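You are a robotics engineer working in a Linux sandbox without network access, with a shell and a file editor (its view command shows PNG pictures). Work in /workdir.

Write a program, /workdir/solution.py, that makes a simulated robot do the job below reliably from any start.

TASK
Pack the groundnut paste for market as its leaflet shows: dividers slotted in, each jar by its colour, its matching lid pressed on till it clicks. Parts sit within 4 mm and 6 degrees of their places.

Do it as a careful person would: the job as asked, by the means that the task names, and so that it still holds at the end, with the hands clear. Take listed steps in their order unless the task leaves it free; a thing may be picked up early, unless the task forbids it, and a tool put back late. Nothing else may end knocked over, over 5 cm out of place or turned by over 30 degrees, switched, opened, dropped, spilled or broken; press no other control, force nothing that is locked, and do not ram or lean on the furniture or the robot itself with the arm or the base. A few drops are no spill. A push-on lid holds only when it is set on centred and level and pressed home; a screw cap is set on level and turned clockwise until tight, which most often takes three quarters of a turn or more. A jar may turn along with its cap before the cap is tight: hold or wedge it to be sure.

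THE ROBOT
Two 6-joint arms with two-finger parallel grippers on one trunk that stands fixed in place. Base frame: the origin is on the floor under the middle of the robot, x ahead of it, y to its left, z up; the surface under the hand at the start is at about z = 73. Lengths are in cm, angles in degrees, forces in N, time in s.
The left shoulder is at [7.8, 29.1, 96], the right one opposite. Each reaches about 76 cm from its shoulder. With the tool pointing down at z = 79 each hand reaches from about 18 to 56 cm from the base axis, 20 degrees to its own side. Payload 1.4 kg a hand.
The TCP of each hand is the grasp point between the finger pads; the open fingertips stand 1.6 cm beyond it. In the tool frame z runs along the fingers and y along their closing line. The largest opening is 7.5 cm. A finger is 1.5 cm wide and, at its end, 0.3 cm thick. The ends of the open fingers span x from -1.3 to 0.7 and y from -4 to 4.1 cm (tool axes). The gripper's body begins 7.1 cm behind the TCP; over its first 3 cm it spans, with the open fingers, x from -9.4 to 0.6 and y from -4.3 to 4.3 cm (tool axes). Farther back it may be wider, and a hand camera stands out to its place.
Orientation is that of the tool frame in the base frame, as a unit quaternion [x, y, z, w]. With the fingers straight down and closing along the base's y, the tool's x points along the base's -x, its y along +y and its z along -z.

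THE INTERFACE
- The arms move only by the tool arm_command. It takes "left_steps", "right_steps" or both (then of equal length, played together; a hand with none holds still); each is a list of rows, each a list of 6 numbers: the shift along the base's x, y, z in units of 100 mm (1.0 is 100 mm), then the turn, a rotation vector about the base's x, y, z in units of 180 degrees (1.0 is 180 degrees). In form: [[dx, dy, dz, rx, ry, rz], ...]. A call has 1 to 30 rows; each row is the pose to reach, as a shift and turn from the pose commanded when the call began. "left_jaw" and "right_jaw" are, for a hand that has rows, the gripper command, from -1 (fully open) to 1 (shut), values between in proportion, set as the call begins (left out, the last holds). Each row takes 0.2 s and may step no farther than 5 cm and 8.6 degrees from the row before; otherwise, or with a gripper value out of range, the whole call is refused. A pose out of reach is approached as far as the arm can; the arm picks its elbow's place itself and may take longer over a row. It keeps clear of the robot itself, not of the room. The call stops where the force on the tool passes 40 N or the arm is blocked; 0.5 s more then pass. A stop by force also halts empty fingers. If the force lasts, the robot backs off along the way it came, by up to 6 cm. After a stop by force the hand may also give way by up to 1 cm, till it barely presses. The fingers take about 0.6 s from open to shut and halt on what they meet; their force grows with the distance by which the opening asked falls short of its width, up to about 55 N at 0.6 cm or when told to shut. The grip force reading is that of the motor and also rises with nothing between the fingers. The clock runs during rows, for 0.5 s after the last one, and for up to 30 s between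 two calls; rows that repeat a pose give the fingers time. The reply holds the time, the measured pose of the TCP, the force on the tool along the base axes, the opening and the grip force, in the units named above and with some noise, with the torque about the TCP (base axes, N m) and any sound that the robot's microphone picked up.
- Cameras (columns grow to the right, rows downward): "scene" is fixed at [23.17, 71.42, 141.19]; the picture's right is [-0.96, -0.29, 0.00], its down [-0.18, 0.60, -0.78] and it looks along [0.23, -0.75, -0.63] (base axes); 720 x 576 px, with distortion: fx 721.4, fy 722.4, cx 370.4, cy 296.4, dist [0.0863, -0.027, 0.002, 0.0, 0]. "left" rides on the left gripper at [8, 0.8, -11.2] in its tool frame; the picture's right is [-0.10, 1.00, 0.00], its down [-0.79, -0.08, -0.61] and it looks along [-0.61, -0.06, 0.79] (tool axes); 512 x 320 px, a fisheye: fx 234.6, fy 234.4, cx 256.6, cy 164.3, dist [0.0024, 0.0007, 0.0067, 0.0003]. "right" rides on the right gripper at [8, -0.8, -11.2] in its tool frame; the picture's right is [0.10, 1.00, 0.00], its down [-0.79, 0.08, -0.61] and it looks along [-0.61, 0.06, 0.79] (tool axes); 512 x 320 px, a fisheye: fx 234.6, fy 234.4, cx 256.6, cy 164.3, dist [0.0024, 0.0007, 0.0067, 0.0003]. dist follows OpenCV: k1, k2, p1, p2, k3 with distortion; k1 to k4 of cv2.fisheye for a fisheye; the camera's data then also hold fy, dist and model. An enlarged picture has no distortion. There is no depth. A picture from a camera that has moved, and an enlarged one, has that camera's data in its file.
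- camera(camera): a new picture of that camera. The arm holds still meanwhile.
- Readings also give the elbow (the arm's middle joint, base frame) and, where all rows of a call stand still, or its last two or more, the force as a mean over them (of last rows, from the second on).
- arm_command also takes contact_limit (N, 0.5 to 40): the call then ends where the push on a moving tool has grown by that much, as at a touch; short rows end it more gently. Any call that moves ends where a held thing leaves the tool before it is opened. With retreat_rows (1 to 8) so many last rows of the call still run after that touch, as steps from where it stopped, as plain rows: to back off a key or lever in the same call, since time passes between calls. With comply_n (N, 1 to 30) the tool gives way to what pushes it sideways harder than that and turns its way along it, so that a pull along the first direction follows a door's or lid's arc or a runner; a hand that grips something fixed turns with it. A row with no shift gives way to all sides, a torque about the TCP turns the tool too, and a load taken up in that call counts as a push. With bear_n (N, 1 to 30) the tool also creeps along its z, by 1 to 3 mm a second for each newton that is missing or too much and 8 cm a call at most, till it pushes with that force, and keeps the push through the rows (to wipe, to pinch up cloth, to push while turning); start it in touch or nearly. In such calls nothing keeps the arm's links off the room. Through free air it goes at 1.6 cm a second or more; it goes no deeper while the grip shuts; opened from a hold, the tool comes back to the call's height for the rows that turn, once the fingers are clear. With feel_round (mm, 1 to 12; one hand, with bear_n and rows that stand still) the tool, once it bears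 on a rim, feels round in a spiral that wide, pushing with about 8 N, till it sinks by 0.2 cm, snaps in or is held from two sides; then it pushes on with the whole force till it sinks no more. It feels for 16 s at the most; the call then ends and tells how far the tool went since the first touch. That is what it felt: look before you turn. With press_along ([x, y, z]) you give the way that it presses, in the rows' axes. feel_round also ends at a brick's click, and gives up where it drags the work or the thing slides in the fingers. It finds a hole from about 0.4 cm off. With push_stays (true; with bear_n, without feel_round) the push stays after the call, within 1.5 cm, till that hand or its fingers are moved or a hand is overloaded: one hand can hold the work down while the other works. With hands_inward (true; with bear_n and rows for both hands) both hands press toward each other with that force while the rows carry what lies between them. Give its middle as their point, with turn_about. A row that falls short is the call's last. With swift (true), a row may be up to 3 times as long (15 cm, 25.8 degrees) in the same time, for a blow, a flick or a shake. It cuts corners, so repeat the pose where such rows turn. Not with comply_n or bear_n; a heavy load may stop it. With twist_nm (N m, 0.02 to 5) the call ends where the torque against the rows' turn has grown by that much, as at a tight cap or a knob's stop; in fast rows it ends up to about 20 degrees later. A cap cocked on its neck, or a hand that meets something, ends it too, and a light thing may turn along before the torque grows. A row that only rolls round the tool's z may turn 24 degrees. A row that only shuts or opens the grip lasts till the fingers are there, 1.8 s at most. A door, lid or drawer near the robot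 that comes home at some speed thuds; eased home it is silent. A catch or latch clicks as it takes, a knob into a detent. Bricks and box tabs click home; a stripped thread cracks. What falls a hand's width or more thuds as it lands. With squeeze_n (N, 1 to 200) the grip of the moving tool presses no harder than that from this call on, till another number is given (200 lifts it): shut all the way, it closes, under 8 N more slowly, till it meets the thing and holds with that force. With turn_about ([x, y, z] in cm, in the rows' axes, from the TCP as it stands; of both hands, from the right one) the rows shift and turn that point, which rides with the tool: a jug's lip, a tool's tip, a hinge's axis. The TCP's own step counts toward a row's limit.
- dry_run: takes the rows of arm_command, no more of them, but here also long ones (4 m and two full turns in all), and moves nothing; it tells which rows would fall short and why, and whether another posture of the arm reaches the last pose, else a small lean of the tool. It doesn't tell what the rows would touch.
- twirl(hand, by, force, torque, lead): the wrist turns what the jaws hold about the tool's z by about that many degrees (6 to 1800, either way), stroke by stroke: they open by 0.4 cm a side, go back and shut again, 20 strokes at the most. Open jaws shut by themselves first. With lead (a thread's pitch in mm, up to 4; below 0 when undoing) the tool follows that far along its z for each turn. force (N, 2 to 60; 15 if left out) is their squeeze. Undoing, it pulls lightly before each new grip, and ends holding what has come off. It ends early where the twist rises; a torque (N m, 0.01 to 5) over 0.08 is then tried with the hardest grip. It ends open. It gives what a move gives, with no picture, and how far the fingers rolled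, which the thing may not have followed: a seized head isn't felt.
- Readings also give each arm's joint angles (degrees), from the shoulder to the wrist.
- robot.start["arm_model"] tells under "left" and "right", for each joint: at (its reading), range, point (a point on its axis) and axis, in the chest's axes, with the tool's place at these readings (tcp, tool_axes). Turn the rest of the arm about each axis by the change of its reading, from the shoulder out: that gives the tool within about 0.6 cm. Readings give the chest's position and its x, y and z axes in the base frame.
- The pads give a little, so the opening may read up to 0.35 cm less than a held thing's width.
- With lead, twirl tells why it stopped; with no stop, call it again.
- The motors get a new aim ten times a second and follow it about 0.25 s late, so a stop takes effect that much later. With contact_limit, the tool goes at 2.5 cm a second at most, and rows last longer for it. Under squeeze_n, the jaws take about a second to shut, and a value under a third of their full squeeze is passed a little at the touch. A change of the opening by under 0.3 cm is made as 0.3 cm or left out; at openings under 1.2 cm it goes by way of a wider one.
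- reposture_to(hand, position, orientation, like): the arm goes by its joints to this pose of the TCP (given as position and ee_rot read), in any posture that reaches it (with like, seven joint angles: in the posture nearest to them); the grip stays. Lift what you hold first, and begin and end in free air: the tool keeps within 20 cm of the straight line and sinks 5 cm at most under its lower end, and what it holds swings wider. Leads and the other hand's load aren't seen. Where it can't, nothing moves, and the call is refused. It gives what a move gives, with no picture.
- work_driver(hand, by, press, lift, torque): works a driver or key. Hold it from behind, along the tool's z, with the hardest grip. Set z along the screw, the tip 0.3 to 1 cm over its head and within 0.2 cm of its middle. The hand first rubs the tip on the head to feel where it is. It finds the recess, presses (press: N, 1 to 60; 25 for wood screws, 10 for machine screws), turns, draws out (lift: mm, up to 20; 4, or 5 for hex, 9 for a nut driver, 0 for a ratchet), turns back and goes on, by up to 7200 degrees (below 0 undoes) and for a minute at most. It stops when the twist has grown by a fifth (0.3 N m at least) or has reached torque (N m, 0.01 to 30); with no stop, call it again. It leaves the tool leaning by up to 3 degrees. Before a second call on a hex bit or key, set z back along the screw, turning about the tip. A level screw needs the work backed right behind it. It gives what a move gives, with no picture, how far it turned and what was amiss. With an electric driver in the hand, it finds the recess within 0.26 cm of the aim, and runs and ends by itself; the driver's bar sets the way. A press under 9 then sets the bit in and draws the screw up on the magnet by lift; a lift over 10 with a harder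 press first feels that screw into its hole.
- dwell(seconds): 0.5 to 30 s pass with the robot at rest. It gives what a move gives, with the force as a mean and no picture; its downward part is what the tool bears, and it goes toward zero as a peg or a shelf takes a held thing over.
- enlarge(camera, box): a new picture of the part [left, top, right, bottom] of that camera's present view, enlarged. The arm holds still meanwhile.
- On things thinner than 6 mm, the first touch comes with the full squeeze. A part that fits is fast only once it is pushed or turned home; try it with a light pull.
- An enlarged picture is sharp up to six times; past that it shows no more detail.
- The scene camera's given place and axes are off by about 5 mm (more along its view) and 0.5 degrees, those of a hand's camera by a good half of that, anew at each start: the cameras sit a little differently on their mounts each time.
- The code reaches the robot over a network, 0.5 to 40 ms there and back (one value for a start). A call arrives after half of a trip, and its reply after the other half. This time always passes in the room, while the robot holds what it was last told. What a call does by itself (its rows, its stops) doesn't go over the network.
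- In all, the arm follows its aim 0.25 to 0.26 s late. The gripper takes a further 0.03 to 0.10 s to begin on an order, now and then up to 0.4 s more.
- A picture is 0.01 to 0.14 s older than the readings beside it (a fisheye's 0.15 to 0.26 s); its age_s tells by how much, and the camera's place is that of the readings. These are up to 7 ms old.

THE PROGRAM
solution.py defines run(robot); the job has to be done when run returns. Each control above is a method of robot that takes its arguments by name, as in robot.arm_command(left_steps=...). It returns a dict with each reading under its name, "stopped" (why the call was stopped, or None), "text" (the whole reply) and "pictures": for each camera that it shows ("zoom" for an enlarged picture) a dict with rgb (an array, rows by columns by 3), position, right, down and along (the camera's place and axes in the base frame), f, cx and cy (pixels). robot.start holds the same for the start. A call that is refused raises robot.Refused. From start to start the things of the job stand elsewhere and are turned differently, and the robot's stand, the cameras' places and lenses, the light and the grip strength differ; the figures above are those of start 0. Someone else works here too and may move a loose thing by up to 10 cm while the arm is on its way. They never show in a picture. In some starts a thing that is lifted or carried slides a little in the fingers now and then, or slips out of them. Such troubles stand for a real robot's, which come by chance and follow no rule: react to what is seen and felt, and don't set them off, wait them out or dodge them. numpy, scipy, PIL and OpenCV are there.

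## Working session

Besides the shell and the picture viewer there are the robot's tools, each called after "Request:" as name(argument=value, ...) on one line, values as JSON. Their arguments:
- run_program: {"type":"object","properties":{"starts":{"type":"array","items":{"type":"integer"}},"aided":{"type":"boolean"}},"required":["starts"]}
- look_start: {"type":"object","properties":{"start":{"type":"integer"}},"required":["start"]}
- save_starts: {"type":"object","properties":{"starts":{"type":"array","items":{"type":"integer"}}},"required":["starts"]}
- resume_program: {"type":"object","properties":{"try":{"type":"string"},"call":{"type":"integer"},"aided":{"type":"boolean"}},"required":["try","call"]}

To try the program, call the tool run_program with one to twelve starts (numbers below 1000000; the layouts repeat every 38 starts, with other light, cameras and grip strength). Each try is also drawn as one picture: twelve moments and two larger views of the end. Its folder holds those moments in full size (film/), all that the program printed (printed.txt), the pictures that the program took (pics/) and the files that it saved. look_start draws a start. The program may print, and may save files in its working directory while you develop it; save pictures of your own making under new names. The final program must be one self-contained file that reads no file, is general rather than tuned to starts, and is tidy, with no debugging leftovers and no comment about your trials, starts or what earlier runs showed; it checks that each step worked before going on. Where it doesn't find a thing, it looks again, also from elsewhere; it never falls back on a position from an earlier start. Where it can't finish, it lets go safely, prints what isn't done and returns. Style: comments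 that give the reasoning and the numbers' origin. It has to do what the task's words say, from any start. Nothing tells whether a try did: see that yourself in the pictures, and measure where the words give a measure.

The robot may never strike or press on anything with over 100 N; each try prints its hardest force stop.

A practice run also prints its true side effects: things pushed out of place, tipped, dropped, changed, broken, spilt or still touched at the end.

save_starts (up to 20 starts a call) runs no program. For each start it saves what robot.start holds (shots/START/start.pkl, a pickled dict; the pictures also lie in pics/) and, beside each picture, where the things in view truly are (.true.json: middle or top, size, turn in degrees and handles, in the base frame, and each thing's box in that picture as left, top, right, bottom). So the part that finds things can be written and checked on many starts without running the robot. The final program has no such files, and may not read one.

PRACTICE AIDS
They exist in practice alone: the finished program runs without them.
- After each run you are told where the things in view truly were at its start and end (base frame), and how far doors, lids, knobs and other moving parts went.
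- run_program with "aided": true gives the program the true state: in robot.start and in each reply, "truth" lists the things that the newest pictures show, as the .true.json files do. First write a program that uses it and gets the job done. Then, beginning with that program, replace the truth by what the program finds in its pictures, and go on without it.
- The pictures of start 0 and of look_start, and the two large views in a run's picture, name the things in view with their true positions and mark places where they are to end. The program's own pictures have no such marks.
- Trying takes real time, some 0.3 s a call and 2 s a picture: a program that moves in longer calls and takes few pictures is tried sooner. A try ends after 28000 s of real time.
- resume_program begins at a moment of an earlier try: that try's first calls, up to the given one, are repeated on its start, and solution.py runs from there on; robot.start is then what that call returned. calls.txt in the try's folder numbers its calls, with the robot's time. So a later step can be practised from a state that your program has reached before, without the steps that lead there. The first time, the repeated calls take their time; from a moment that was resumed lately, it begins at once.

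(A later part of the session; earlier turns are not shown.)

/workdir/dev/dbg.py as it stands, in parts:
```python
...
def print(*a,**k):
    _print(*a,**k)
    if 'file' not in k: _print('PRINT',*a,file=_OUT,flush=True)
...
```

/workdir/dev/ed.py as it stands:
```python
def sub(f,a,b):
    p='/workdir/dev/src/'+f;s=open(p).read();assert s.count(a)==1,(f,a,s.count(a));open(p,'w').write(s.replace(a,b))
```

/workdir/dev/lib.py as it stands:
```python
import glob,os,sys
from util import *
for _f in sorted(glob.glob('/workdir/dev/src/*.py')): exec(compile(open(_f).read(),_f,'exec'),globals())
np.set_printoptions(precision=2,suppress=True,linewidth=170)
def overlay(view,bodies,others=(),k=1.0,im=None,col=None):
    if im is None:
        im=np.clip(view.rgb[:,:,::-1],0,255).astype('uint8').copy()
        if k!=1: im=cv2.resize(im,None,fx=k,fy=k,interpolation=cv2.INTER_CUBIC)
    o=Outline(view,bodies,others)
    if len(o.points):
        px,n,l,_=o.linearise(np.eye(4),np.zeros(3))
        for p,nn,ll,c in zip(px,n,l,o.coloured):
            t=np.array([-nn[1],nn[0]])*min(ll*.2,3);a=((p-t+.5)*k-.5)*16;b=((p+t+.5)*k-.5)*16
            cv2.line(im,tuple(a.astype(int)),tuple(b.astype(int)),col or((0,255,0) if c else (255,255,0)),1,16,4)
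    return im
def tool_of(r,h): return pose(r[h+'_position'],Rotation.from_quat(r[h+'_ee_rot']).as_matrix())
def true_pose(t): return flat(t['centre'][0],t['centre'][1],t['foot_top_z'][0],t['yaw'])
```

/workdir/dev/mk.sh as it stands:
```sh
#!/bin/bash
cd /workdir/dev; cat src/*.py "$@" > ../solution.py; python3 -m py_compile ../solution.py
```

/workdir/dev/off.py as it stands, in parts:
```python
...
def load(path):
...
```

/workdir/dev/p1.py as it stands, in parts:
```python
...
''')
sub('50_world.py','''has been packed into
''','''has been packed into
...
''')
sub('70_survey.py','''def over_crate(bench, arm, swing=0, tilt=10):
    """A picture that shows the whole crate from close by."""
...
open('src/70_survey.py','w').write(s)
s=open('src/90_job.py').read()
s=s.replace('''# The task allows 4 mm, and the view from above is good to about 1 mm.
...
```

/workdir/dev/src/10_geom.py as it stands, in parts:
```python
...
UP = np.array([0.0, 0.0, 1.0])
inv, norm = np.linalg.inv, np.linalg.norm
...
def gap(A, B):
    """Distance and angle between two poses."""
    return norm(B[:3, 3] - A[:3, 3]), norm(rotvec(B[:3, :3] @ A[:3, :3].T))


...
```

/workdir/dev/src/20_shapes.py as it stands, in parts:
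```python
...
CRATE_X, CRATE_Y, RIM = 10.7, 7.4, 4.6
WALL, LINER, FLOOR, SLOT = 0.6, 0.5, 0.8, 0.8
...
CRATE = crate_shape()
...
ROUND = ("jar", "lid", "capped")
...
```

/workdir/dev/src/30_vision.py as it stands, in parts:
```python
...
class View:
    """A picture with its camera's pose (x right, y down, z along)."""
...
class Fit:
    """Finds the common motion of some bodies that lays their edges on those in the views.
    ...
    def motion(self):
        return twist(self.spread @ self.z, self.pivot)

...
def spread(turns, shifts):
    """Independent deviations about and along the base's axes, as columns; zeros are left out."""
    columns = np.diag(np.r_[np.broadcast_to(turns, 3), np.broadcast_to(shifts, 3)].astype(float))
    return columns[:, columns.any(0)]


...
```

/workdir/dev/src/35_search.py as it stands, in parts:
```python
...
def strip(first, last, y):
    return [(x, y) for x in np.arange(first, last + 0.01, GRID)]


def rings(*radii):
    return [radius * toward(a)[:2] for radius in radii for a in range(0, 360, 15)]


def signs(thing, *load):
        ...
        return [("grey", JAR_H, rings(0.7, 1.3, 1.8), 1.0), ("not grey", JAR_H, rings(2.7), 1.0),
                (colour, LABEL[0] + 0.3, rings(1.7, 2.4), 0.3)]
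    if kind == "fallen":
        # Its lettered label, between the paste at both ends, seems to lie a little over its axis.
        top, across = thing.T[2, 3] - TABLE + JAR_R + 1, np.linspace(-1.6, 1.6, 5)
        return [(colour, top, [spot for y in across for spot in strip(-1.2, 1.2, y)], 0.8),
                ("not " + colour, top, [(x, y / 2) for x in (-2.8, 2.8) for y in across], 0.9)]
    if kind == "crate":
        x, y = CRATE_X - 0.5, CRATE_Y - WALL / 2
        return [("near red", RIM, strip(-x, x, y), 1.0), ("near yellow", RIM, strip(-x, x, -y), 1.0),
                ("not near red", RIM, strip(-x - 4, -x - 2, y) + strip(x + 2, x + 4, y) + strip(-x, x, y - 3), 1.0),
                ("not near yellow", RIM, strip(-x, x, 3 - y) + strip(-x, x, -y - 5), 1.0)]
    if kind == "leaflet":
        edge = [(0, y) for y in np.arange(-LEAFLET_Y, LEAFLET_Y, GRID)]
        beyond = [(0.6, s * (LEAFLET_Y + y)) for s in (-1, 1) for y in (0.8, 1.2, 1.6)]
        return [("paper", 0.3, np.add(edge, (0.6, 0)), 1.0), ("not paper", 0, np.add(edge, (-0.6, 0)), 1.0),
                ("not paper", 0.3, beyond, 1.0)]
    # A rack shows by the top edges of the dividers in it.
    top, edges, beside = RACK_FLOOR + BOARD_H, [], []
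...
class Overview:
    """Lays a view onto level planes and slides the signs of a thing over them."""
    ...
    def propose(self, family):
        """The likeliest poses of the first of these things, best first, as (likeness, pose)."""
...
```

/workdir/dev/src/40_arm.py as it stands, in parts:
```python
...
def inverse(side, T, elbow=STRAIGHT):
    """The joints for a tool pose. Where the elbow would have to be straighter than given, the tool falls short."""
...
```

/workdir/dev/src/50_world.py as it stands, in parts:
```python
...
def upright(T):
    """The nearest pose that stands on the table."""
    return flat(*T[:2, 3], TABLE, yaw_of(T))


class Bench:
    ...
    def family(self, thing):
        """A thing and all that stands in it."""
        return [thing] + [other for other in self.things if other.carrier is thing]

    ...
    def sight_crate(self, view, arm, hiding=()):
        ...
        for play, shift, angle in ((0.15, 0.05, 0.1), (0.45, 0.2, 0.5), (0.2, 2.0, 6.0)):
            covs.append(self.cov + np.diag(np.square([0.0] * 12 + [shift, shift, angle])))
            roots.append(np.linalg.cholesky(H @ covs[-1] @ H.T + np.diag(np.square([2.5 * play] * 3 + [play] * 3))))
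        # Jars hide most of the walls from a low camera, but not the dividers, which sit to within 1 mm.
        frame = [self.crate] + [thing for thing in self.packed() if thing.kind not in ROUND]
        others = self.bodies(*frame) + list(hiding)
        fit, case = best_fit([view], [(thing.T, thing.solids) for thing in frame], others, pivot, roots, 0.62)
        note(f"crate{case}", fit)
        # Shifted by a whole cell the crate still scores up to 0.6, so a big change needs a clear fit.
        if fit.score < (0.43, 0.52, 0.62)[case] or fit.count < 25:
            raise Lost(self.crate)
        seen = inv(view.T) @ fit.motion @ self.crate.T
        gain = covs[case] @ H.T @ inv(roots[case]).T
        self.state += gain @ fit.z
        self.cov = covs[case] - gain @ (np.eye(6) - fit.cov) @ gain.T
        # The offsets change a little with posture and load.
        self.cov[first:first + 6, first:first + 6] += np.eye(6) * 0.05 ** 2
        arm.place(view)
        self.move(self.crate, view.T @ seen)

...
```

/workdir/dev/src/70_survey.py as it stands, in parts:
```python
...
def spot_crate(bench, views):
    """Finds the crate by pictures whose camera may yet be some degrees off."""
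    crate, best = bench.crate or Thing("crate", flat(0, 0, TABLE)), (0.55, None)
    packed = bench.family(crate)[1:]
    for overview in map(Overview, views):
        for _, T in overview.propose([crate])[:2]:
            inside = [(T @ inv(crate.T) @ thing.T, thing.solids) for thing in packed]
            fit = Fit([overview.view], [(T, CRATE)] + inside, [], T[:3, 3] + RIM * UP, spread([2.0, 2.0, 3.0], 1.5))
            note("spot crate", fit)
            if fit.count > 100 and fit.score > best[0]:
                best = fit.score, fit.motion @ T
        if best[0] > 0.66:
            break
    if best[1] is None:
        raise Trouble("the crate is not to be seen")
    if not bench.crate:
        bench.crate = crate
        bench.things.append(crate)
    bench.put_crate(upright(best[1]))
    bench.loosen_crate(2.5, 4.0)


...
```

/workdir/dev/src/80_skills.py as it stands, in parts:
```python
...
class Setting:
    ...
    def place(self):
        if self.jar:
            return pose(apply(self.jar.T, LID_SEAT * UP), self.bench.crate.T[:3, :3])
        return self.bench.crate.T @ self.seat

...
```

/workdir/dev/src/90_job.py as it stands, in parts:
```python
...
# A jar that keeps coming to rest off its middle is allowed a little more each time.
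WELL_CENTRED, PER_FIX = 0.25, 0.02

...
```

```bash
cd /workdir/dev && cat t_al.py off.py dbg.py; tail -60 ../runs/048_start15/log.txt | cut -c1-200
```

```text
from off import *
import multiprocessing as mp
lib.note=lambda *a:None
def align(b,view,sp):
    fit=Fit([view],[(b.crate.T,CRATE)],[],view.T[:3,3],sp)
    return (view.carried(fit.motion,[]) if fit.score>0.55 and fit.count>100 else view),fit
def one(r):
    s=int(r.split('start')[1])
    f0=sorted(glob.glob(r+'/s[0-9]*.pkl'),key=lambda f:int(f.split('/s')[-1][:-4]))[0];b=load(f0);n0=pickle.load(open(f0,'rb'))['n']
    views=[]
    for f in sorted(glob.glob(r+'/pics/*_left.json')+glob.glob(r+'/pics/*_right.json')):
        n=int(os.path.basename(f).split('_')[0])
        if 0<n<=n0:
            a=b.arms['right' in f];v=View(dict(json.load(open(f)),rgb=cv2.imread(f[:-4]+'png')[:,:,::-1]));v.joints=inverse(a.side,v.T@inv(a.given_mount));a.held=None;a.place(v);views.append(v)
    views=views[-6:]
    TC=[true_pose(t) for t in truth(s) if 'crate' in t['name']][0];G=b.crate.T@inv(TC)
    TT=np.array([apply(G,t['centre'])[:2] for t in truth(s) if 'jar' in t['name']])
    out=r[-7:]
    for sp in (None,spread(2,0.4),spread(1.5,0.8)):
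        A=[(v,None) if sp is None else align(b,v,sp) for v in views];ov=[Overview(v) for v,_ in A]
        b.things=[t for t in b.things if t.kind not in ROUND];E=[]
        try:
          for kind,col in itertools.product(('jar','lid'),COLOURS):
            for _,T in locate(b,[[Thing(kind,flat(0,0,TABLE),col)]],3,ov,[]):
                b.things.append(Thing(kind,T,col));d=T[:2,3]-TT;E.append(d[norm(d,axis=1).argmin()])
        except Trouble as e: out+=str(e)
        E=np.array(E);out+=f' | mean{E.mean(0).round(1)} rms {np.sqrt((E**2).sum(1).mean()):.1f} max {norm(E,axis=1).max():.1f}'+('' if sp is None else f' {min(f.score for _,f in A):.2f}')
    return out
with mp.Pool(2) as p:
    for o in p.imap(one,sorted(glob.glob('/workdir/runs/04[67]_*'))): print(o,flush=True)
from lib import *
import pickle,json
def note(*a):
    if len(a)>1 and isinstance(a[1],Fit): FITS.append(a)
import lib;lib.note=note;FITS=[]
SEATS=[s for x in STEPS for s in x[2]]
_P={}
def pic(run,at):
    if run not in _P: _P[run]=[(f,json.load(open(f))) for f in glob.glob(f'{run}/pics/*_zoom.json')]
    f,p=min(_P[run],key=lambda e:norm(e[1]['position']-at));return dict(p,rgb=cv2.imread(f[:-4]+'png')[:,:,::-1])
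def load(path):
    d=pickle.load(open(path,'rb'));b=Bench.__new__(Bench);b.state=d['state'];b.cov=d['cov'];b.zone=d['zone'];b.arms=[];b.failures=[];b.home=d['home'][0] if isinstance(d['home'],list) else d['home']
    b.things=[Thing(k,T,c) for k,T,c,_,_ in d['things']];b.crate=b.all('crate')[0]
    for t,(_,_,_,c,s) in zip(b.things,d['things']): t.carrier=None if c is None else b.things[c];t.seat=None if s is None else SEATS[s]
    for i,(name,x) in enumerate(zip(('left','right'),d['arms'])):
        a=Arm.__new__(Arm);a.name=name;a.side=1-2*i;a.offsets=b.state[6*i:6*i+6];(a.rest,a.unsure,a.mount,a.given_mount,h,a.grip,ho)=x
        a.joints=a.rest;a.opening=7.5;a.views=[];a.held=None if h is None else b.things[h];a.hold=ho and Hold(ho[0],(a,ho[1],ho[2]),ho[3]);b.arms.append(a)
    if 'arm' not in d: return b
    a=b.arms[d['arm']=='right'];a.joints=d['joints'];a.opening=d['opening']
    v=View(pic(os.path.dirname(path),(forward(a.side,a.joints)@a.given_mount)[:3,3]));v.joints=d['joints'];a.place(v)
    return b,a,v,d
def looks(pat,who=None):
    for f in sorted(glob.glob(f'/workdir/runs/{pat}/L*.pkl'),key=lambda f:(os.path.dirname(f),int(f.split('/L')[-1][:-4]))):
        d=pickle.load(open(f,'rb'))
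        if who is None or who(d): yield f
def held_kind(d):
    h=d['arms'][d['arm']=='right'][4];return None if h is None else d['things'][h][0]
def true_of(d,kind,p):
    return min((t for t in d['truth'] if kind in t['name'] and 'rack' not in t['name']),key=lambda t:norm(t['centre']-p),default=None)
def true_crate(d):
    t=true_of(d,'crate',np.zeros(3));return t and flat(*t['centre'][:2],t['foot_top_z'][0],t['yaw'])

# ---- development only
np.set_printoptions(precision=2,suppress=True,linewidth=200)
import pickle,sys,time,traceback,re
_N=[0];_LOG=[];_B=[];_OUT=open('log.txt','w');_T0=time.time()
def _overlay(view,bodies,others):
    im=np.clip(view.rgb[:,:,::-1],0,255).astype('uint8').copy()
    o=Outline(view,bodies,others)
    if len(o.points):
        px,n,l,_=o.linearise(np.eye(4),np.zeros(3))
        for p,nn,ll,c in zip(px,n,l,o.coloured):
            t=np.array([-nn[1],nn[0]])*min(ll*.15,2)
            cv2.line(im,tuple(((p-t)*16).astype(int)),tuple(((p+t)*16).astype(int)),(0,255,0) if c else (255,255,0),1,16,4)
    return im
def log(*a): print(*a,file=_OUT,flush=True)
_print=print
def print(*a,**k):
    _print(*a,**k)
    if 'file' not in k: _print('PRINT',*a,file=_OUT,flush=True)
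def note(*a):
    if len(a)>1 and isinstance(a[1],Fit):
        f=a[1]
        if a[0].startswith('find'): return
        _N[0]+=1
        log(f'    [{_N[0]}] {a[0]} score {f.score:.2f} n {f.count} z {norm(f.z):.1f}',f.spread@f.z)
        im=_overlay(f.views[-1],[(f.motion@T,s) for T,s in f.bodies],f.others)
        cv2.putText(im,f'{_N[0]} {a[0]} {f.score:.2f}',(3,14),0,.5,(0,255,0),1)
        cv2.imwrite(f'f{_N[0]:04d}.jpg',im,[1,80])
    elif a[0]=='calibrated': log('calibrated',a[1].name,a[1].offsets,a[2].state[12:],'mount',(inv(a[1].given_mount)@a[1].mount)[:3,3])
    elif a[0]=='map':
        log('map',' '.join(f'{t}({t.T[0,3]:.0f},{t.T[1,3]:.0f})' for t in a[1].things));snap(a[1])
    elif a[0]=='inspect':
        b=a[1];L=_truth();C=[flat(*t['centre'][:2],t['foot_top_z'][0],t['yaw']) for t in L if 'crate' in t['name']];o=''
        for t in b.packed():
            if t.kind in ROUND:
                o+=f" {t.kind[0]}{(misfit(t,b.crate.T@t.seat)[0]*10).round().astype(int)}"
                if C: o+=str(min((apply(inv(C[0]@t.seat),q['centre'])[:2]*10 for q in L if 'paste jar' in q['name']),key=norm).round().astype(int))
        log('INSPECT',re.sub(r'\[ ','[',re.sub(' +',' ',o)))
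    elif a[0]=='places': _B[1:]=[a]
    elif a[0]=='trouble':
        tb=traceback.extract_tb(a[1].__traceback__);log('TROUBLE',a[1],[(x.name,x.lineno) for x in tb][-4:],'call',_B[0].robot.n)
    elif a[0]=='   misfit': log(' ',*a,_true_misfit(sys._getframe(1).f_locals['self']),_B[0].robot.n)
    elif a[0]=='PLAN': log(*a,'call',_B[0].robot.n);snap(_B[0])
    else: log(' ',*a)
_locate=locate
def locate(*a):
    try: return _locate(*a)
    finally: log('  places',_B[-1][1],' '.join(f'{w:.1f}{n}({p[0]:.0f},{p[1]:.0f})' for w,n,p in _B[-1][2][:5]))
_play=Arm.play
def _p(self,path,opening=None,**o):
    try:_play(self,path,opening,**o)
    finally:
        r=self.reply;t=r['text']
        _LOG.append((self.side,self.rest.copy(),self.joints.copy(),r[self.name+'_wrist_force'],r[self.name+'_ft_torque'],r['clock'],len(path),bool(self.held)))
        snd=[l for l in t.split('\n') if 'heard' in l.lower()]
        if snd or r['stopped']: log('  SOUND/STOP',snd,r['stopped'],r['clock'],'call',self.robot.n)
Arm.play=_p
class Proxy:
    def __init__(s,r): s.r=r;s.n=0;s.start=r.start;s.Refused=r.Refused;s.truth=None
    def __getattr__(s,k):
        f=getattr(s.r,k)
        def g(**a):
            s.n+=1;r=f(**a);s.truth=r.get('truth') or s.truth;return r
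        return g
_init=Bench.__init__
def _i(self,robot): _init(self,robot);_B[:1]=[self]
Bench.__init__=_i
def snap(b,prefix='s',**extra):
    T=b.things;ix=lambda t:None if t is None else T.index(t)
    seats=[s for st in STEPS for s in st[2]]
    d=dict(n=b.robot.n,state=b.state,cov=b.cov,zone=b.zone,home=b.home,fixes=[t.fixes for t in T],things=[(t.kind,t.T,t.colour,ix(t.carrier),next((i for i,s in enumerate(seats) if s is t.seat),None)) for t in T],
      arms=[(a.rest,a.unsure,a.mount,a.given_mount,ix(a.held),a.grip,a.hold and (a.hold.kind,a.hold.tilt,a.hold.along,a.hold.heading)) for a in b.arms])
    pickle.dump(dict(d,**extra),open(f'{prefix}{b.robot.n}.pkl','wb'))
def unsnap(robot,path):
    d=pickle.load(open(path,'rb'));st=robot.start;seats=[s for x in STEPS for s in x[2]]
    pic=dict(position=(0,0,0),right=(1,0,0),down=(0,1,0),along=(0,0,1),f=1,cx=0,cy=0,rgb=np.zeros((4,4,3)))
    robot.start=dict(st,pictures=dict(left=pic,right=pic));b=Bench(robot);b.state[:]=d['state'];b.cov=d['cov'];b.zone=d['zone'];robot.n=d["n"]
    b.things=[Thing(k,T,c) for k,T,c,_,_ in d['things']];b.crate=b.all('crate')[0]
    b.home=d['home'][0] if isinstance(d['home'],list) else d['home']
    for t,n in zip(b.things,d.get('fixes',[])): t.fixes=n
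    for t,(_,_,_,c,s) in zip(b.things,d['things']): t.carrier=None if c is None else b.things[c];t.seat=None if s is None else seats[s]
    for a,(a.rest,a.unsure,a.mount,a.given_mount,h,a.grip,ho) in zip(b.arms,d['arms']):
        a.held=None if h is None else b.things[h];a.hold=ho and Hold(ho[0],(a,ho[1],ho[2]),ho[3])
    return b
def _truth():
    L=_B[0].robot.truth
    return (L['things'] if isinstance(L,dict) else L) or []
_look=Arm.look
def _l(self,wide=False):
    v=_look(self,wide);b=_B[0]
    if len(b.things)>10 and not wide:
        f=sys._getframe(1);snap(b,'L',arm=self.name,joints=v.joints,opening=self.opening,truth=_truth(),who=(f.f_code.co_name,f.f_back.f_code.co_name,f.f_back.f_back.f_code.co_name),pushed=f.f_locals.get('pushed'),N=_N[0])
    return v
Arm.look=_l
def _true_misfit(s):
    L=_truth();k=s.thing.kind
    C=[flat(*t['centre'][:2],t['foot_top_z'][0],t['yaw']) for t in L if 'crate' in t['name']]
    def near(kind,p): return min((t for t in L if kind in t['name'] and 'rack' not in t['name']),key=lambda t:norm(t['centre']-p),default=None)
    h=(3.1 if k=='capped' else s.thing.height/2);t=near('jar' if k=='capped' else k,apply(s.thing.T,h*UP))
    if not C or not t: return ''
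    P=C[0]@s.seat
    if s.jar: P[:3,3]=near('jar',apply(s.jar.T,3.1*UP))['centre']+UP*(LID_SEAT-3.1)
    return f"TRUE {apply(inv(P),t['centre'])-h*UP} tilt {t['tilt']} dz {np.diff(t['foot_top_z'])[0]-2*h:.1f} EST {apply(inv(s.place)@s.thing.T,h*UP)-h*UP}"
def judge(robot):
    if not robot.truth: return
    b=_B[0];a=b.arms[1]
    try: list(lookouts(b,[a],[(10,0,0)]))
    except Exception as e: log('judge',e)
    L=robot.truth;L=L['things'] if isinstance(L,dict) else L
    C=[flat(*t['centre'][:2],TABLE,t['yaw']) for t in L if 'crate' in t['name']]
    if not C: return log('JUDGE no crate')
    o='';n=0
    for t in L:
        k=[k for k in('long','short','lid','jar') if k in t['name']]
        if not k or 'rack' in t['name']: continue
        k=k[0];p=apply(inv(C[0]),t['centre'])-UP*{'jar':JAR_H,'lid':LID_H}.get(k,BOARD_H)/2
        e=min((p-s[:3,3] for st in STEPS if st[0]==k for s in st[2]),key=norm)
        if norm(e)<3: n+=1;o+=f' {k[0]}{norm(e[:2])*10:.0f}/{e[2]*10:.0f}'+('!' if norm(e)>.37 else '')
    log('JUDGE',n,o);park(a)
def guarded(f):
    def run(robot):
        robot=Proxy(robot)
        try: f(robot)
        except Exception as e:
            tb=traceback.extract_tb(e.__traceback__);print('FAILED',repr(e),[(x.name,x.lineno) for x in tb][-5:])
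        judge(robot)
        pickle.dump(_LOG,open('log.pkl','wb'));log('END calls',robot.n,'clock',_LOG[-1][5] if _LOG else 0,'real',round(time.time()-_T0),'cpu',round(time.process_time()))
    return run
run=guarded(run)
    [346] spot crate score 0.13 n 231 z 4.6 [ 1.9  -0.27  0.05  0.94  6.59  1.06]
    [347] spot crate score 0.22 n 203 z 3.1 [ 2.24 -1.77 -5.2   1.25  0.35  2.92]
    [348] spot crate score 0.12 n 46 z 3.2 [ 1.4  -0.09  1.96  2.7  -1.97  3.11]
    [349] spot crate score 0.12 n 92 z 2.7 [-0.97  2.45 -4.53  1.34 -0.8   2.29]
    [350] spot crate score 0.12 n 98 z 3.1 [ 1.11 -1.01 -8.07  0.58 -1.81 -0.69]
    [351] spot crate score 0.14 n 214 z 2.9 [ 0.34 -3.07  3.01  1.31 -0.77  2.93]
    [352] spot crate score 0.25 n 300 z 2.8 [-2.56  1.98 -0.11  3.16 -0.45  1.  ]
    [353] spot crate score 0.16 n 220 z 3.1 [ 2.73  2.94 -6.11  0.59 -0.05  1.54]
    [354] spot crate score 0.14 n 248 z 1.1 [ 0.17 -1.38  0.62  0.51  0.94 -0.49]
PRINT Trouble: the crate is not to be seen.
TROUBLE the crate is not to be seen [('pack', 2536), ('recover', 2526), ('find_again', 1620), ('spot_crate', 1453)] call 1011
    [355] spot crate score 0.10 n 143 z 1.5 [-0.04 -0.65 -1.99  0.92 -0.88  1.54]
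    [356] spot crate score 0.14 n 48 z 3.2 [ 0.87  1.29  1.76  2.34 -1.27  3.64]
    [357] spot crate score 0.13 n 89 z 2.4 [-1.    2.51 -0.59  1.32 -0.69  2.64]
    [358] spot crate score 0.12 n 110 z 2.3 [ 0.37  0.15 -6.69 -0.08 -0.77  0.46]
    [359] spot crate score 0.12 n 194 z 2.5 [ 0.54 -1.    2.53  1.06 -0.93  3.05]
    [360] spot crate score 0.26 n 306 z 3.5 [-2.89  5.04 -0.63  2.87 -0.65  0.73]
    [361] spot crate score 0.13 n 224 z 2.3 [-0.88 -4.06  0.91 -0.98  0.24  0.79]
    [362] spot crate score 0.14 n 244 z 1.2 [ 0.47 -1.49  0.69  0.41  1.12 -0.36]
PRINT Trouble: the crate is not to be seen.
TROUBLE the crate is not to be seen [('pack', 2536), ('recover', 2526), ('find_again', 1620), ('spot_crate', 1453)] call 1055
    [363] spot crate score 0.12 n 179 z 2.1 [-2.44 -0.33 -1.9   1.36 -1.33  1.57]
    [364] spot crate score 0.14 n 223 z 1.6 [-0.13 -1.23 -3.75 -0.7  -0.31  0.7 ]
    [365] spot crate score 0.21 n 183 z 2.7 [ 1.58  0.21 -4.93  1.3   0.3   2.73]
    [366] spot crate score 0.12 n 83 z 2.5 [ 1.19  0.63  1.1   2.56 -1.47 -2.11]
    [367] spot crate score 0.13 n 91 z 2.5 [-0.55  3.04 -0.61  0.83 -0.52  2.72]
    [368] spot crate score 0.11 n 98 z 2.6 [ 0.76 -0.26 -7.39 -0.04 -1.15 -0.17]
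    [369] spot crate score 0.28 n 315 z 4.4 [-5.61  5.23 -0.31  3.06 -0.12  0.68]
    [370] spot crate score 0.14 n 256 z 2.8 [-0.32 -1.22  4.03  1.97  1.65  2.48]
    [371] spot crate score 0.13 n 235 z 1.9 [-1.12  1.83  2.71 -1.32 -0.04  1.5 ]
    [372] spot crate score 0.14 n 240 z 1.1 [-0.23 -1.55  0.8   0.71  0.61 -0.71]
PRINT Trouble: the crate is not to be seen.
TROUBLE the crate is not to be seen [('pack', 2536), ('recover', 2526), ('find_again', 1620), ('spot_crate', 1453)] call 1101
    [373] spot crate score 0.11 n 164 z 2.1 [-1.5  -1.83 -2.27  1.51 -1.37  1.01]
    [374] spot crate score 0.14 n 243 z 4.8 [ 2.22 -1.23  0.28  1.1   6.76  0.72]
    [375] spot crate score 0.13 n 80 z 3.0 [ 1.04  0.98  1.55  3.04 -1.68 -2.55]
    [376] spot crate score 0.12 n 56 z 4.5 [ 3.16 -0.21 -2.88  5.61 -1.94 -1.3 ]
    [377] spot crate score 0.12 n 102 z 2.8 [ 0.85 -0.08 -7.71  0.39 -1.53 -0.29]
    [378] spot crate score 0.14 n 208 z 3.0 [-0.06 -3.31  2.8   1.92 -0.64  2.75]
    [379] spot crate score 0.25 n 304 z 2.6 [-2.3   2.    0.08  2.93  0.06  1.18]
    [380] spot crate score 0.13 n 233 z 1.8 [ 0.28  1.88  1.75 -1.33  0.15  1.59]
    [381] spot crate score 0.14 n 240 z 1.3 [ 0.31 -1.93  0.67  0.79  0.73 -0.82]
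PRINT Trouble: the crate is not to be seen.
TROUBLE the crate is not to be seen [('pack', 2536), ('recover', 2526), ('find_again', 1620), ('spot_crate', 1453)] call 1144
    [382] spot crate score 0.11 n 157 z 2.0 [ 1.01 -1.14 -0.62  0.57 -1.26  2.39]
    [383] spot crate score 0.14 n 181 z 3.5 [ 0.7  -1.03 -7.18  2.63  0.68  2.4 ]
    [384] spot crate score 0.22 n 207 z 3.4 [ 2.71 -2.72 -5.24  1.37  0.29  3.06]
    [385] spot crate score 0.12 n 42 z 3.3 [ 1.27  0.31  2.36  3.07 -2.24  2.73]
    [386] spot crate score 0.15 n 109 z 2.3 [ 0.53  2.23 -2.45  1.94 -0.67  1.72]
    [387] spot crate score 0.13 n 104 z 4.0 [-0.82 -3.41 -9.72  0.76 -2.23  0.77]
    [388] spot crate score 0.27 n 316 z 3.4 [-3.36  3.62 -0.35  3.48 -0.39  0.59]
    [389] spot crate score 0.13 n 195 z 2.8 [-0.65  0.4   4.54  1.39 -0.65  3.06]
    [390] spot crate score 0.14 n 234 z 2.7 [-1.   -1.42  3.16 -2.09  1.67  2.31]
    [391] spot crate score 0.14 n 248 z 1.1 [-0.01 -1.56  0.82  0.59  0.84 -0.53]
PRINT Trouble: the crate is not to be seen.
TROUBLE the crate is not to be seen [('pack', 2536), ('recover', 2526), ('find_again', 1620), ('spot_crate', 1453)] call 1189
PRINT Gave up on the step of the yellow lids. Not done: yellow lids
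    [392] held yellow lid score 0.84 n 31 z 0.6 [ 0.    0.48  0.   -0.01 -0.01  0.02]
JUDGE 12  l0/-0 s1/-0 s1/-0 j5/0! j3/0 j3/0 j3/0 j2/0 j1/0 l3/-0 l1/-0 l2/-0
END calls 1203 clock 2270.4 real 2623 cpu 441
```

```bash
cd /workdir/dev && cat > t_ed.py <<'EOF'
from ed import sub
sub('50_world.py','''        # Shifted by a whole cell the crate still scores up to 0.6, so a big change needs a clear fit.
        if fit.score < (0.43, 0.52, 0.62)[case] or fit.count < 25:
''','''        # Shifted by a whole cell the crate still scores up to 0.6, so a big change needs a clear fit.
        # A flat view of a full crate shows few edges, which can only confirm that it has stayed.
        if fit.score < (0.43, 0.52, 0.62)[case] or fit.count < (12 if case == 0 and fit.score > 0.5 else 25):
''')
sub('35_search.py','''        x, y = CRATE_X - 0.5, CRATE_Y - WALL / 2
        return [("near red", RIM, strip(-x, x, y), 1.0), ("near yellow", RIM, strip(-x, x, -y), 1.0),
''','''        x, y, tops = CRATE_X - 0.5, CRATE_Y - WALL / 2, {}
        for jar in (member for member in load if member.kind in ("jar", "capped")):
            look = ("grey" if jar.kind == "jar" else jar.colour, FLOOR + jar.height)
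            tops.setdefault(look, []).extend(np.add(rings(0.7, 1.6), jar.seat[:2, 3]))
        # Jars hide part of the walls and spread their colours round them, but show by their own tops.
        if tops:
            return [(*look, spots, 0.9) for look, spots in tops.items()] + [
                (colour, RIM - 0.5, strip(-x, x, side * y), 0.7) for colour, side in (("near red", 1), ("near yellow", -1))]
        return [("near red", RIM, strip(-x, x, y), 1.0), ("near yellow", RIM, strip(-x, x, -y), 1.0),
''')
sub('70_survey.py','''    packed = bench.family(crate)[1:]
    for overview in map(Overview, views):
        for _, T in overview.propose([crate])[:2]:
''','''    packed = [thing for thing in bench.packed() if not thing.missing]
    for overview in map(Overview, views):
        for T in [crate.T] * (crate is bench.crate) + [T for _, T in overview.propose([crate] + packed)[:2]]:
''')
EOF
python3 t_ed.py; cat lib.py | head -30
cat > t_sc.py <<'EOF'
from off import *
import multiprocessing as mp,sys
lib.note=lambda *a:None
def one(r):
    snaps=sorted(glob.glob(r+'/L[0-9]*.pkl'),key=lambda f:int(f.split('/L')[-1][:-4]));ns=np.array([int(f.split('/L')[-1][:-4]) for f in snaps])
    out=r[-11:];k=0
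    for f in sorted(glob.glob(r+'/pics/*_left.json')+glob.glob(r+'/pics/*_right.json'),key=lambda f:int(os.path.basename(f).split('_')[0])):
        n=int(os.path.basename(f).split('_')[0])
        if not len(ns) or n<ns[0]: continue
        d=pickle.load(open(snaps[np.searchsorted(ns,n)-1],'rb'));d.pop('arm');pickle.dump(d,open(f'/tmp/x{os.getpid()}.pkl','wb'));b=load(f'/tmp/x{os.getpid()}.pkl')
        packed=b.packed();nj=sum(t.kind in ROUND for t in packed)
        if not nj or k>=7: continue
        k+=1
        a=b.arms['right' in f];v=View(dict(json.load(open(f)),rgb=cv2.imread(f[:-4]+'png')[:,:,::-1]));v.joints=inverse(a.side,v.T@inv(a.given_mount));a.held=None;a.place(v)
        P=Overview(v).propose([b.crate]+packed)[:2];out+=f' |{nj}'
        for l,T in P:
            fit=Fit([v],[(T,CRATE)]+[(T@inv(b.crate.T)@t.T,t.solids) for t in packed],[],T[:3,3]+RIM*UP,spread([2.,2.,3.],1.5))
            g=gap(upright(fit.motion@T),upright(b.crate.T));out+=f' {l:.2f}/{fit.score:.2f}({g[0]:.0f},{g[1]:.0f})'
            if g[0]<3 and g[1]<6: break
    return out
with mp.Pool(2) as p:
    for o in p.imap(one,sorted(glob.glob('/workdir/runs/04[678]_*'))): print(o,flush=True)
EOF
./mk.sh dbg.py; timeout 550 python3 t_sc.py
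```

```text
import glob,os,sys
from util import *
for _f in sorted(glob.glob('/workdir/dev/src/*.py')): exec(compile(open(_f).read(),_f,'exec'),globals())
np.set_printoptions(precision=2,suppress=True,linewidth=170)
def overlay(view,bodies,others=(),k=1.0,im=None,col=None):
    if im is None:
        im=np.clip(view.rgb[:,:,::-1],0,255).astype('uint8').copy()
        if k!=1: im=cv2.resize(im,None,fx=k,fy=k,interpolation=cv2.INTER_CUBIC)
    o=Outline(view,bodies,others)
    if len(o.points):
        px,n,l,_=o.linearise(np.eye(4),np.zeros(3))
        for p,nn,ll,c in zip(px,n,l,o.coloured):
            t=np.array([-nn[1],nn[0]])*min(ll*.2,3);a=((p-t+.5)*k-.5)*16;b=((p+t+.5)*k-.5)*16
            cv2.line(im,tuple(a.astype(int)),tuple(b.astype(int)),col or((0,255,0) if c else (255,255,0)),1,16,4)
    return im
def tool_of(r,h): return pose(r[h+'_position'],Rotation.from_quat(r[h+'_ee_rot']).as_matrix())
def true_pose(t): return flat(t['centre'][0],t['centre'][1],t['foot_top_z'][0],t['yaw'])
046_start21 |6 0.32/0.63(1,0) |6 0.67/0.59(1,0) |6 0.68/0.64(0,0) |6 0.74/0.63(0,1)
046_start23 |6 0.81/0.64(1,0)
046_start27 |6 0.87/0.57(1,0)
046_start28 |6 |4 0.34/0.59(0,1) |4 0.66/0.61(1,1) |4 0.54/0.60(0,1) |6 1.00/0.69(0,0)
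046_start29 |6 1.00/0.61(0,0)
046_start30 |6 0.27/0.65(1,0)
047_start18 |6 |3 |3 0.39/0.66(0,0) |3 0.41/0.68(0,0) |6 0.77/0.64(1,0) |6 0.86/0.66(1,0) |6 0.72/0.63(1,0)
047_start20 |6 |4 0.44/0.67(1,0) |4 0.80/0.62(0,1) |4 0.58/0.61(0,0) |6 0.79/0.64(0,0)
047_start26
047_start34 |6 |6 0.96/0.68(1,0)
047_start35 |6 0.73/0.65(1,0)
047_start36 |6 1.00/0.61(0,0)
047_start37 |6 0.74/0.64(1,0)
048_start15 |6 |6 0.27/0.20(3,93) |6 0.30/0.68(1,1) |6 |6 |6 0.78/0.68(0,0) |6 0.85/0.67(0,0)
048_start18 |6 0.74/0.60(1,0)
/048_start2 |6 1.00/0.68(0,0)
048_start22 |6 1.00/0.71(0,0)
048_start24 |6 0.74/0.73(1,0)
048_start25 |6 1.00/0.67(0,0)
048_start26 |3 |3 0.32/0.65(0,0) |3 0.49/0.63(1,0) |4 0.52/0.62(1,0) |4 0.28/0.55(1,1) |4 0.51/0.58(1,0) |6 0.37/0.65(1,0)
048_start37 |6 |6 0.74/0.66(0,0)
```

```bash
cd /workdir/dev && cat t_in.py; for r in ../runs/04[678]_*; do echo $r $(grep -c "PLAN fix" $r/log.txt) $(grep JUDGE $r/log.txt); grep INSPECT $r/log.txt | tail -1; done
```

```text
from off import *
E=[];F=[]
for r in sorted(glob.glob('/workdir/runs/04[678]_*')+glob.glob('/workdir/runs/039_*')):
    import re
    I=[l for l in open(r+'/log.txt') if l.startswith('INSPECT') and 'j[' not in l and 'c[' in l]
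    for l in I:
        for e,t in re.findall(r'c\[([-\d ]+)\]\[([-\d ]+)\]',l): E.append((*np.array(e.split(),float)[:2],*np.array(t.split(),float)))
    if I:
        A=np.array([(*np.array(e.split(),float)[:2],*np.array(t.split(),float)) for e,t in re.findall(r'c\[([-\d ]+)\]\[([-\d ]+)\]',I[-1])])
        print(r[-11:],len(I),'max true',norm(A[:,2:],axis=1).max().round(1),'max err',norm(A[:,2:]-A[:,:2],axis=1).max().round(1),end=' | ')
E=np.array(E);d=E[:,2:]-E[:,:2];print('\n',len(E),d.mean(0),d.std(0),np.percentile(norm(d,axis=1),[50,90,99,100]))
n=norm(E[:,:2],axis=1);t=norm(E[:,2:],axis=1)
for lo,hi in((0,1.1),(1.1,1.9),(1.9,2.1),(2.1,2.5),(2.5,3.1),(3.1,9)):
    m=(n>=lo)&(n<hi);print(lo,hi,m.sum(),t[m].mean().round(1),t[m].max().round(1))
print('slope',(E[:,:2]*E[:,2:]).sum()/(E[:,:2]**2).sum())
../runs/046_start21 2 JUDGE 15 l1/-0 s1/-0 s0/-0 j2/0 j2/0 j1/0 j3/0 j2/0 j0/0 l2/-0 l1/-0 l2/-0 l0/-0 l3/-0 l2/-0
INSPECT  c[-1 -1 0][-1 -2] c[-1 1 0][0 0] c[-2 -1 0][-1 -2] c[-2 -1 0][-1 -1] c[1 1 0][1 0] c[-1 -1 0][-1 -1]
../runs/046_start23 3 JUDGE 15 l1/-0 s1/-0 s0/-0 j0/0 j2/0 j2/0 j2/0 j2/0 j1/0 l0/-0 l2/-0 l2/-0 l1/-0 l2/-0 l2/-0
INSPECT  c[-1 -1 0][-1 0] c[0 1 0][0 2] c[1 0 0][2 0] c[0 0 0][0 0] c[-2 -1 0][-2 -1] c[-1 1 0][-1 1]
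../runs/046_start27 4 JUDGE 15 l1/-0 s1/-0 s0/-0 j1/0 j2/0 j1/0 j1/0 j2/0 j2/0 l1/-0 l1/-0 l2/-0 l1/-0 l2/-0 l2/-0
INSPECT  c[1 -1 0][0 -2] c[1 -1 0][0 -1] c[-1 -1 0][-2 0] c[1 1 0][1 0] c[1 0 0][1 0] c[1 2 0][-1 1]
../runs/046_start28 5 JUDGE 15 l1/-0 s0/-0 s1/-0 j1/0 j2/0 j0/0 j0/0 j1/0 j3/0 l1/-0 l2/-0 l0/-0 l1/-0 l0/-0 l3/-0
INSPECT  c[-2 -2 0][-2 -2] c[0 0 0][-1 0] c[0 -1 0][0 0] c[1 0 0][1 0] c[2 -1 0][2 -1] c[0 0 0][0 0]
../runs/046_start29 3 JUDGE 15 l1/-0 s1/-0 s0/-0 j1/0 j2/0 j1/0 j2/0 j0/0 j2/0 l1/-0 l2/-0 l1/1 l2/-0 l0/-0 l2/1
INSPECT  c[-1 1 0][0 0] c[1 2 0][1 2] c[1 0 0][2 -1] c[-1 0 0][-1 -1] c[1 -1 0][0 -2] c[1 1 0][1 0]
../runs/046_start30 3 JUDGE 15 l1/-0 s1/-0 s1/-0 j2/0 j2/0 j2/0 j2/0 j2/0 j1/0 l2/-0 l2/-0 l2/-0 l2/-0 l2/-0 l1/-0
INSPECT  c[0 3 0][1 2] c[-2 -2 0][-2 -1] c[-1 0 0][-1 1] c[-2 0 0][-2 0] c[1 1 0][1 0] c[-1 -2 0][-1 -1]
../runs/047_start18 4 JUDGE 15 l0/-0 s1/-0 s1/-0 j2/0 j2/0 j3/0 j2/0 j2/0 j1/0 l2/-0 l2/-0 l3/-0 l1/-0 l2/-0 l2/-0
INSPECT  c[0 0 0][0 1] c[0 2 0][-1 2] c[1 -2 0][0 -2] c[-2 0 0][-2 0] c[2 1 0][3 1] c[1 2 0][2 1]
../runs/047_start20 5 JUDGE 15 l0/-0 s1/-0 s1/-0 j1/0 j0/0 j1/0 j1/0 j2/0 j2/0 l1/-0 l1/-0 l0/1 l2/-0 l2/-0 l1/-0
INSPECT  c[0 2 0][1 2] c[0 -1 0][1 -1] c[1 -2 0][2 -2] c[-1 1 0][-1 1] c[0 -1 0][0 -1] c[0 0 0][0 0]
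../runs/047_start26 0 JUDGE 0
../runs/047_start34 3 JUDGE 15 l0/-0 s2/-0 s1/-0 j2/0 j2/0 j3/0 j1/0 j2/0 j2/0 l2/-0 l3/-0 l2/-0 l2/-0 l2/-0 l1/-0
INSPECT  c[-2 2 0][-1 2] c[-1 0 0][-1 -1] c[0 0 0][1 0] c[0 -2 0][0 -2] c[1 1 0][1 1] c[1 -2 0][0 -3]
../runs/047_start35 5 JUDGE 15 l0/-0 s0/-0 s1/-0 j2/0 j1/0 j1/0 j2/0 j1/0 j1/0 l1/-0 l1/-0 l2/-0 l1/-0 l2/-0 l1/-0
INSPECT  c[-2 -1 0][-2 -2] c[1 1 0][0 1] c[-1 -1 0][-1 0] c[0 1 0][1 0] c[-1 -1 0][-1 -1] c[-2 0 0][-1 0]
../runs/047_start36 2 JUDGE 15 l1/-0 s1/-0 s0/-0 j2/0 j2/0 j1/0 j1/0 j1/0 j1/0 l1/-0 l2/-0 l2/-0 l1/-0 l1/-0 l1/-0
INSPECT  c[-1 1 0][-1 1] c[-1 0 0][-1 -1] c[-1 1 0][-1 0] c[-1 0 0][1 -2] c[0 1 0][1 0] c[-1 1 0][1 -2]
../runs/047_start37 0 JUDGE 14 l0/-0 s1/-0 s0/-0 j4/0 j2/0 j2/0 j1/0 j5/0! j4/0! l2/-0 l2/1 l4/1! l1/-0 l5/-0!
INSPECT  j[-1 -1 1][-1 -1] j[-2 1 0][-2 0] j[-3 -2 1][-3 -2] c[0 0 0][0 -1] c[4 -3 0][4 -3] c[-3 -3 0][-3 -4]
../runs/048_start15 0 JUDGE 12 l0/-0 s1/-0 s1/-0 j5/0! j3/0 j3/0 j3/0 j2/0 j1/0 l3/-0 l1/-0 l2/-0
INSPECT  j[-2 0 1][-3 0] j[1 -1 0][1 -3] j[1 0 0][1 -2] c[3 1 0][1 0] c[-1 -3 0][-1 -3] c[-2 0 0][-2 0]
../runs/048_start18 4 JUDGE 15 l1/-0 s1/-0 s1/-0 j0/0 j3/0 j1/0 j0/0 j3/0 j1/0 l3/1 l1/-0 l0/-0 l1/-0 l3/-0 l0/-0
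INSPECT  c[-2 0 0][-3 0] c[1 -1 0][0 -1] c[1 0 0][0 0] c[0 -2 0][0 -3] c[0 1 0][0 0] c[0 1 0][0 1]
../runs/048_start2 4 JUDGE 15 l1/-0 s1/-0 s0/-0 j2/0 j1/0 j0/0 j2/0 j1/0 j2/0 l2/-0 l0/-0 l1/-0 l1/-0 l2/-0 l2/-0
INSPECT  c[-1 -1 0][-1 0] c[-1 1 0][-2 1] c[-1 1 0][-1 2] c[-2 0 0][-2 0] c[0 -1 0][-1 -1] c[1 0 0][0 0]
../runs/048_start22 1 JUDGE 15 l0/-0 s1/-0 s0/-0 j2/0 j2/0 j1/0 j0/0 j1/0 j2/0 l2/-0 l1/-0 l2/-0 l1/1 l2/-0 l0/-0
INSPECT  c[1 0 0][1 0] c[0 0 0][0 0] c[2 1 0][2 1] c[-2 0 0][-2 0] c[0 1 0][-1 1] c[-1 1 0][-2 0]
../runs/048_start24 6 JUDGE 15 l0/-0 s0/-0 s1/-0 j2/0 j1/0 j1/0 j2/0 j0/0 j2/0 l2/-0 l1/-0 l1/-0 l2/-0 l2/-0 l0/-0
INSPECT  c[0 -1 0][0 -2] c[-1 1 0][-1 1] c[0 0 0][0 0] c[2 -1 0][2 -1] c[-1 0 0][-1 0] c[-1 0 0][-1 1]
../runs/048_start25 1 JUDGE 15 l1/-0 s1/-0 s1/-0 j4/0 j1/0 j3/0 j1/0 j1/0 j2/0 l4/-0 l1/-0 l3/1 l1/-0 l2/-0 l1/-0
INSPECT  c[1 1 0][1 1] c[1 0 0][1 1] c[1 0 0][1 1] c[-2 -1 0][-3 -1] c[0 -1 0][-1 -1] c[0 2 0][0 3]
../runs/048_start26 6 JUDGE 15 l1/-0 s1/-0 s1/-0 j1/0 j1/0 j1/0 j1/0 j1/0 j0/0 l1/-0 l1/-0 l1/-0 l0/-0 l1/-0 l1/-0
INSPECT  c[-1 -1 0][-1 0] c[0 0 0][0 0] c[-1 -1 0][-1 -1] c[1 2 0][1 1] c[0 1 0][1 0] c[1 0 0][1 0]
../runs/048_start37 2 JUDGE 15 l1/-0 s1/-0 s2/-0 j1/0 j2/0 j1/0 j1/0 j1/0 j2/0 l1/-0 l2/-0 l1/1 l1/-0 l1/1 l2/-0
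INSPECT  c[0 1 0][0 -1] c[-1 0 0][-1 0] c[-1 -2 0][-1 -1] c[-2 -1 0][-1 -2] c[0 -1 0][1 -1] c[-1 0 0][1 -1]
```

```bash
cd /workdir/dev && cat > t_ed.py <<'EOF'
from ed import sub
sub('90_job.py','WELL_CENTRED, PER_FIX = 0.25, 0.02','WELL_CENTRED, PER_FIX = 0.21, 0.025')
EOF
python3 t_ed.py; ./mk.sh dbg.py; cat sm.py
```

```text
import sys,glob,re
# compact summary of a batch
for d in sorted(glob.glob(f'/workdir/runs/{sys.argv[1]}_*'),key=lambda d:int(d.split('start')[1])):
    L=open(d+'/log.txt').read().split('\n');o=[];n=0;F=''
    for l in L:
        if l.startswith('PLAN'):
            m=re.match(r'PLAN (.*?) \[.*\] \[.*\] (\w+) (-?\d+)',l);o.append(' '+''.join(w[0] for w in m[1].split())+':'+m[2][0].upper()+m[3] if m else ' '+l[5:40]);n=0;F=''
        elif 'misfit' in l: n+=1
        elif l.startswith('  press'): F=l.split()[1]
        elif 'DONE' in l: o.append(f'/{n}'+(f'F{F}' if F else ''))
        elif 'RELAY' in l: o.append('>relay')
        elif l.startswith(('TROUBLE','JUDGE','END')+(('INSPECT',) if len(sys.argv)>2 else ())) or 'Gave up' in l or 'Not fin' in l or 'FAILED' in l or ('STOP' in l and 'snap' not in l): o.append('\n    '+re.sub(r'; the comm.*one','',re.sub(r"[\[\]()',]",'',l.strip()) if 'INSP' not in l else l)[:170]+'\n   ')
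    print(d.split('/')[-1],re.sub(r'\n\s*\n','\n',''.join(o)).rstrip())
```

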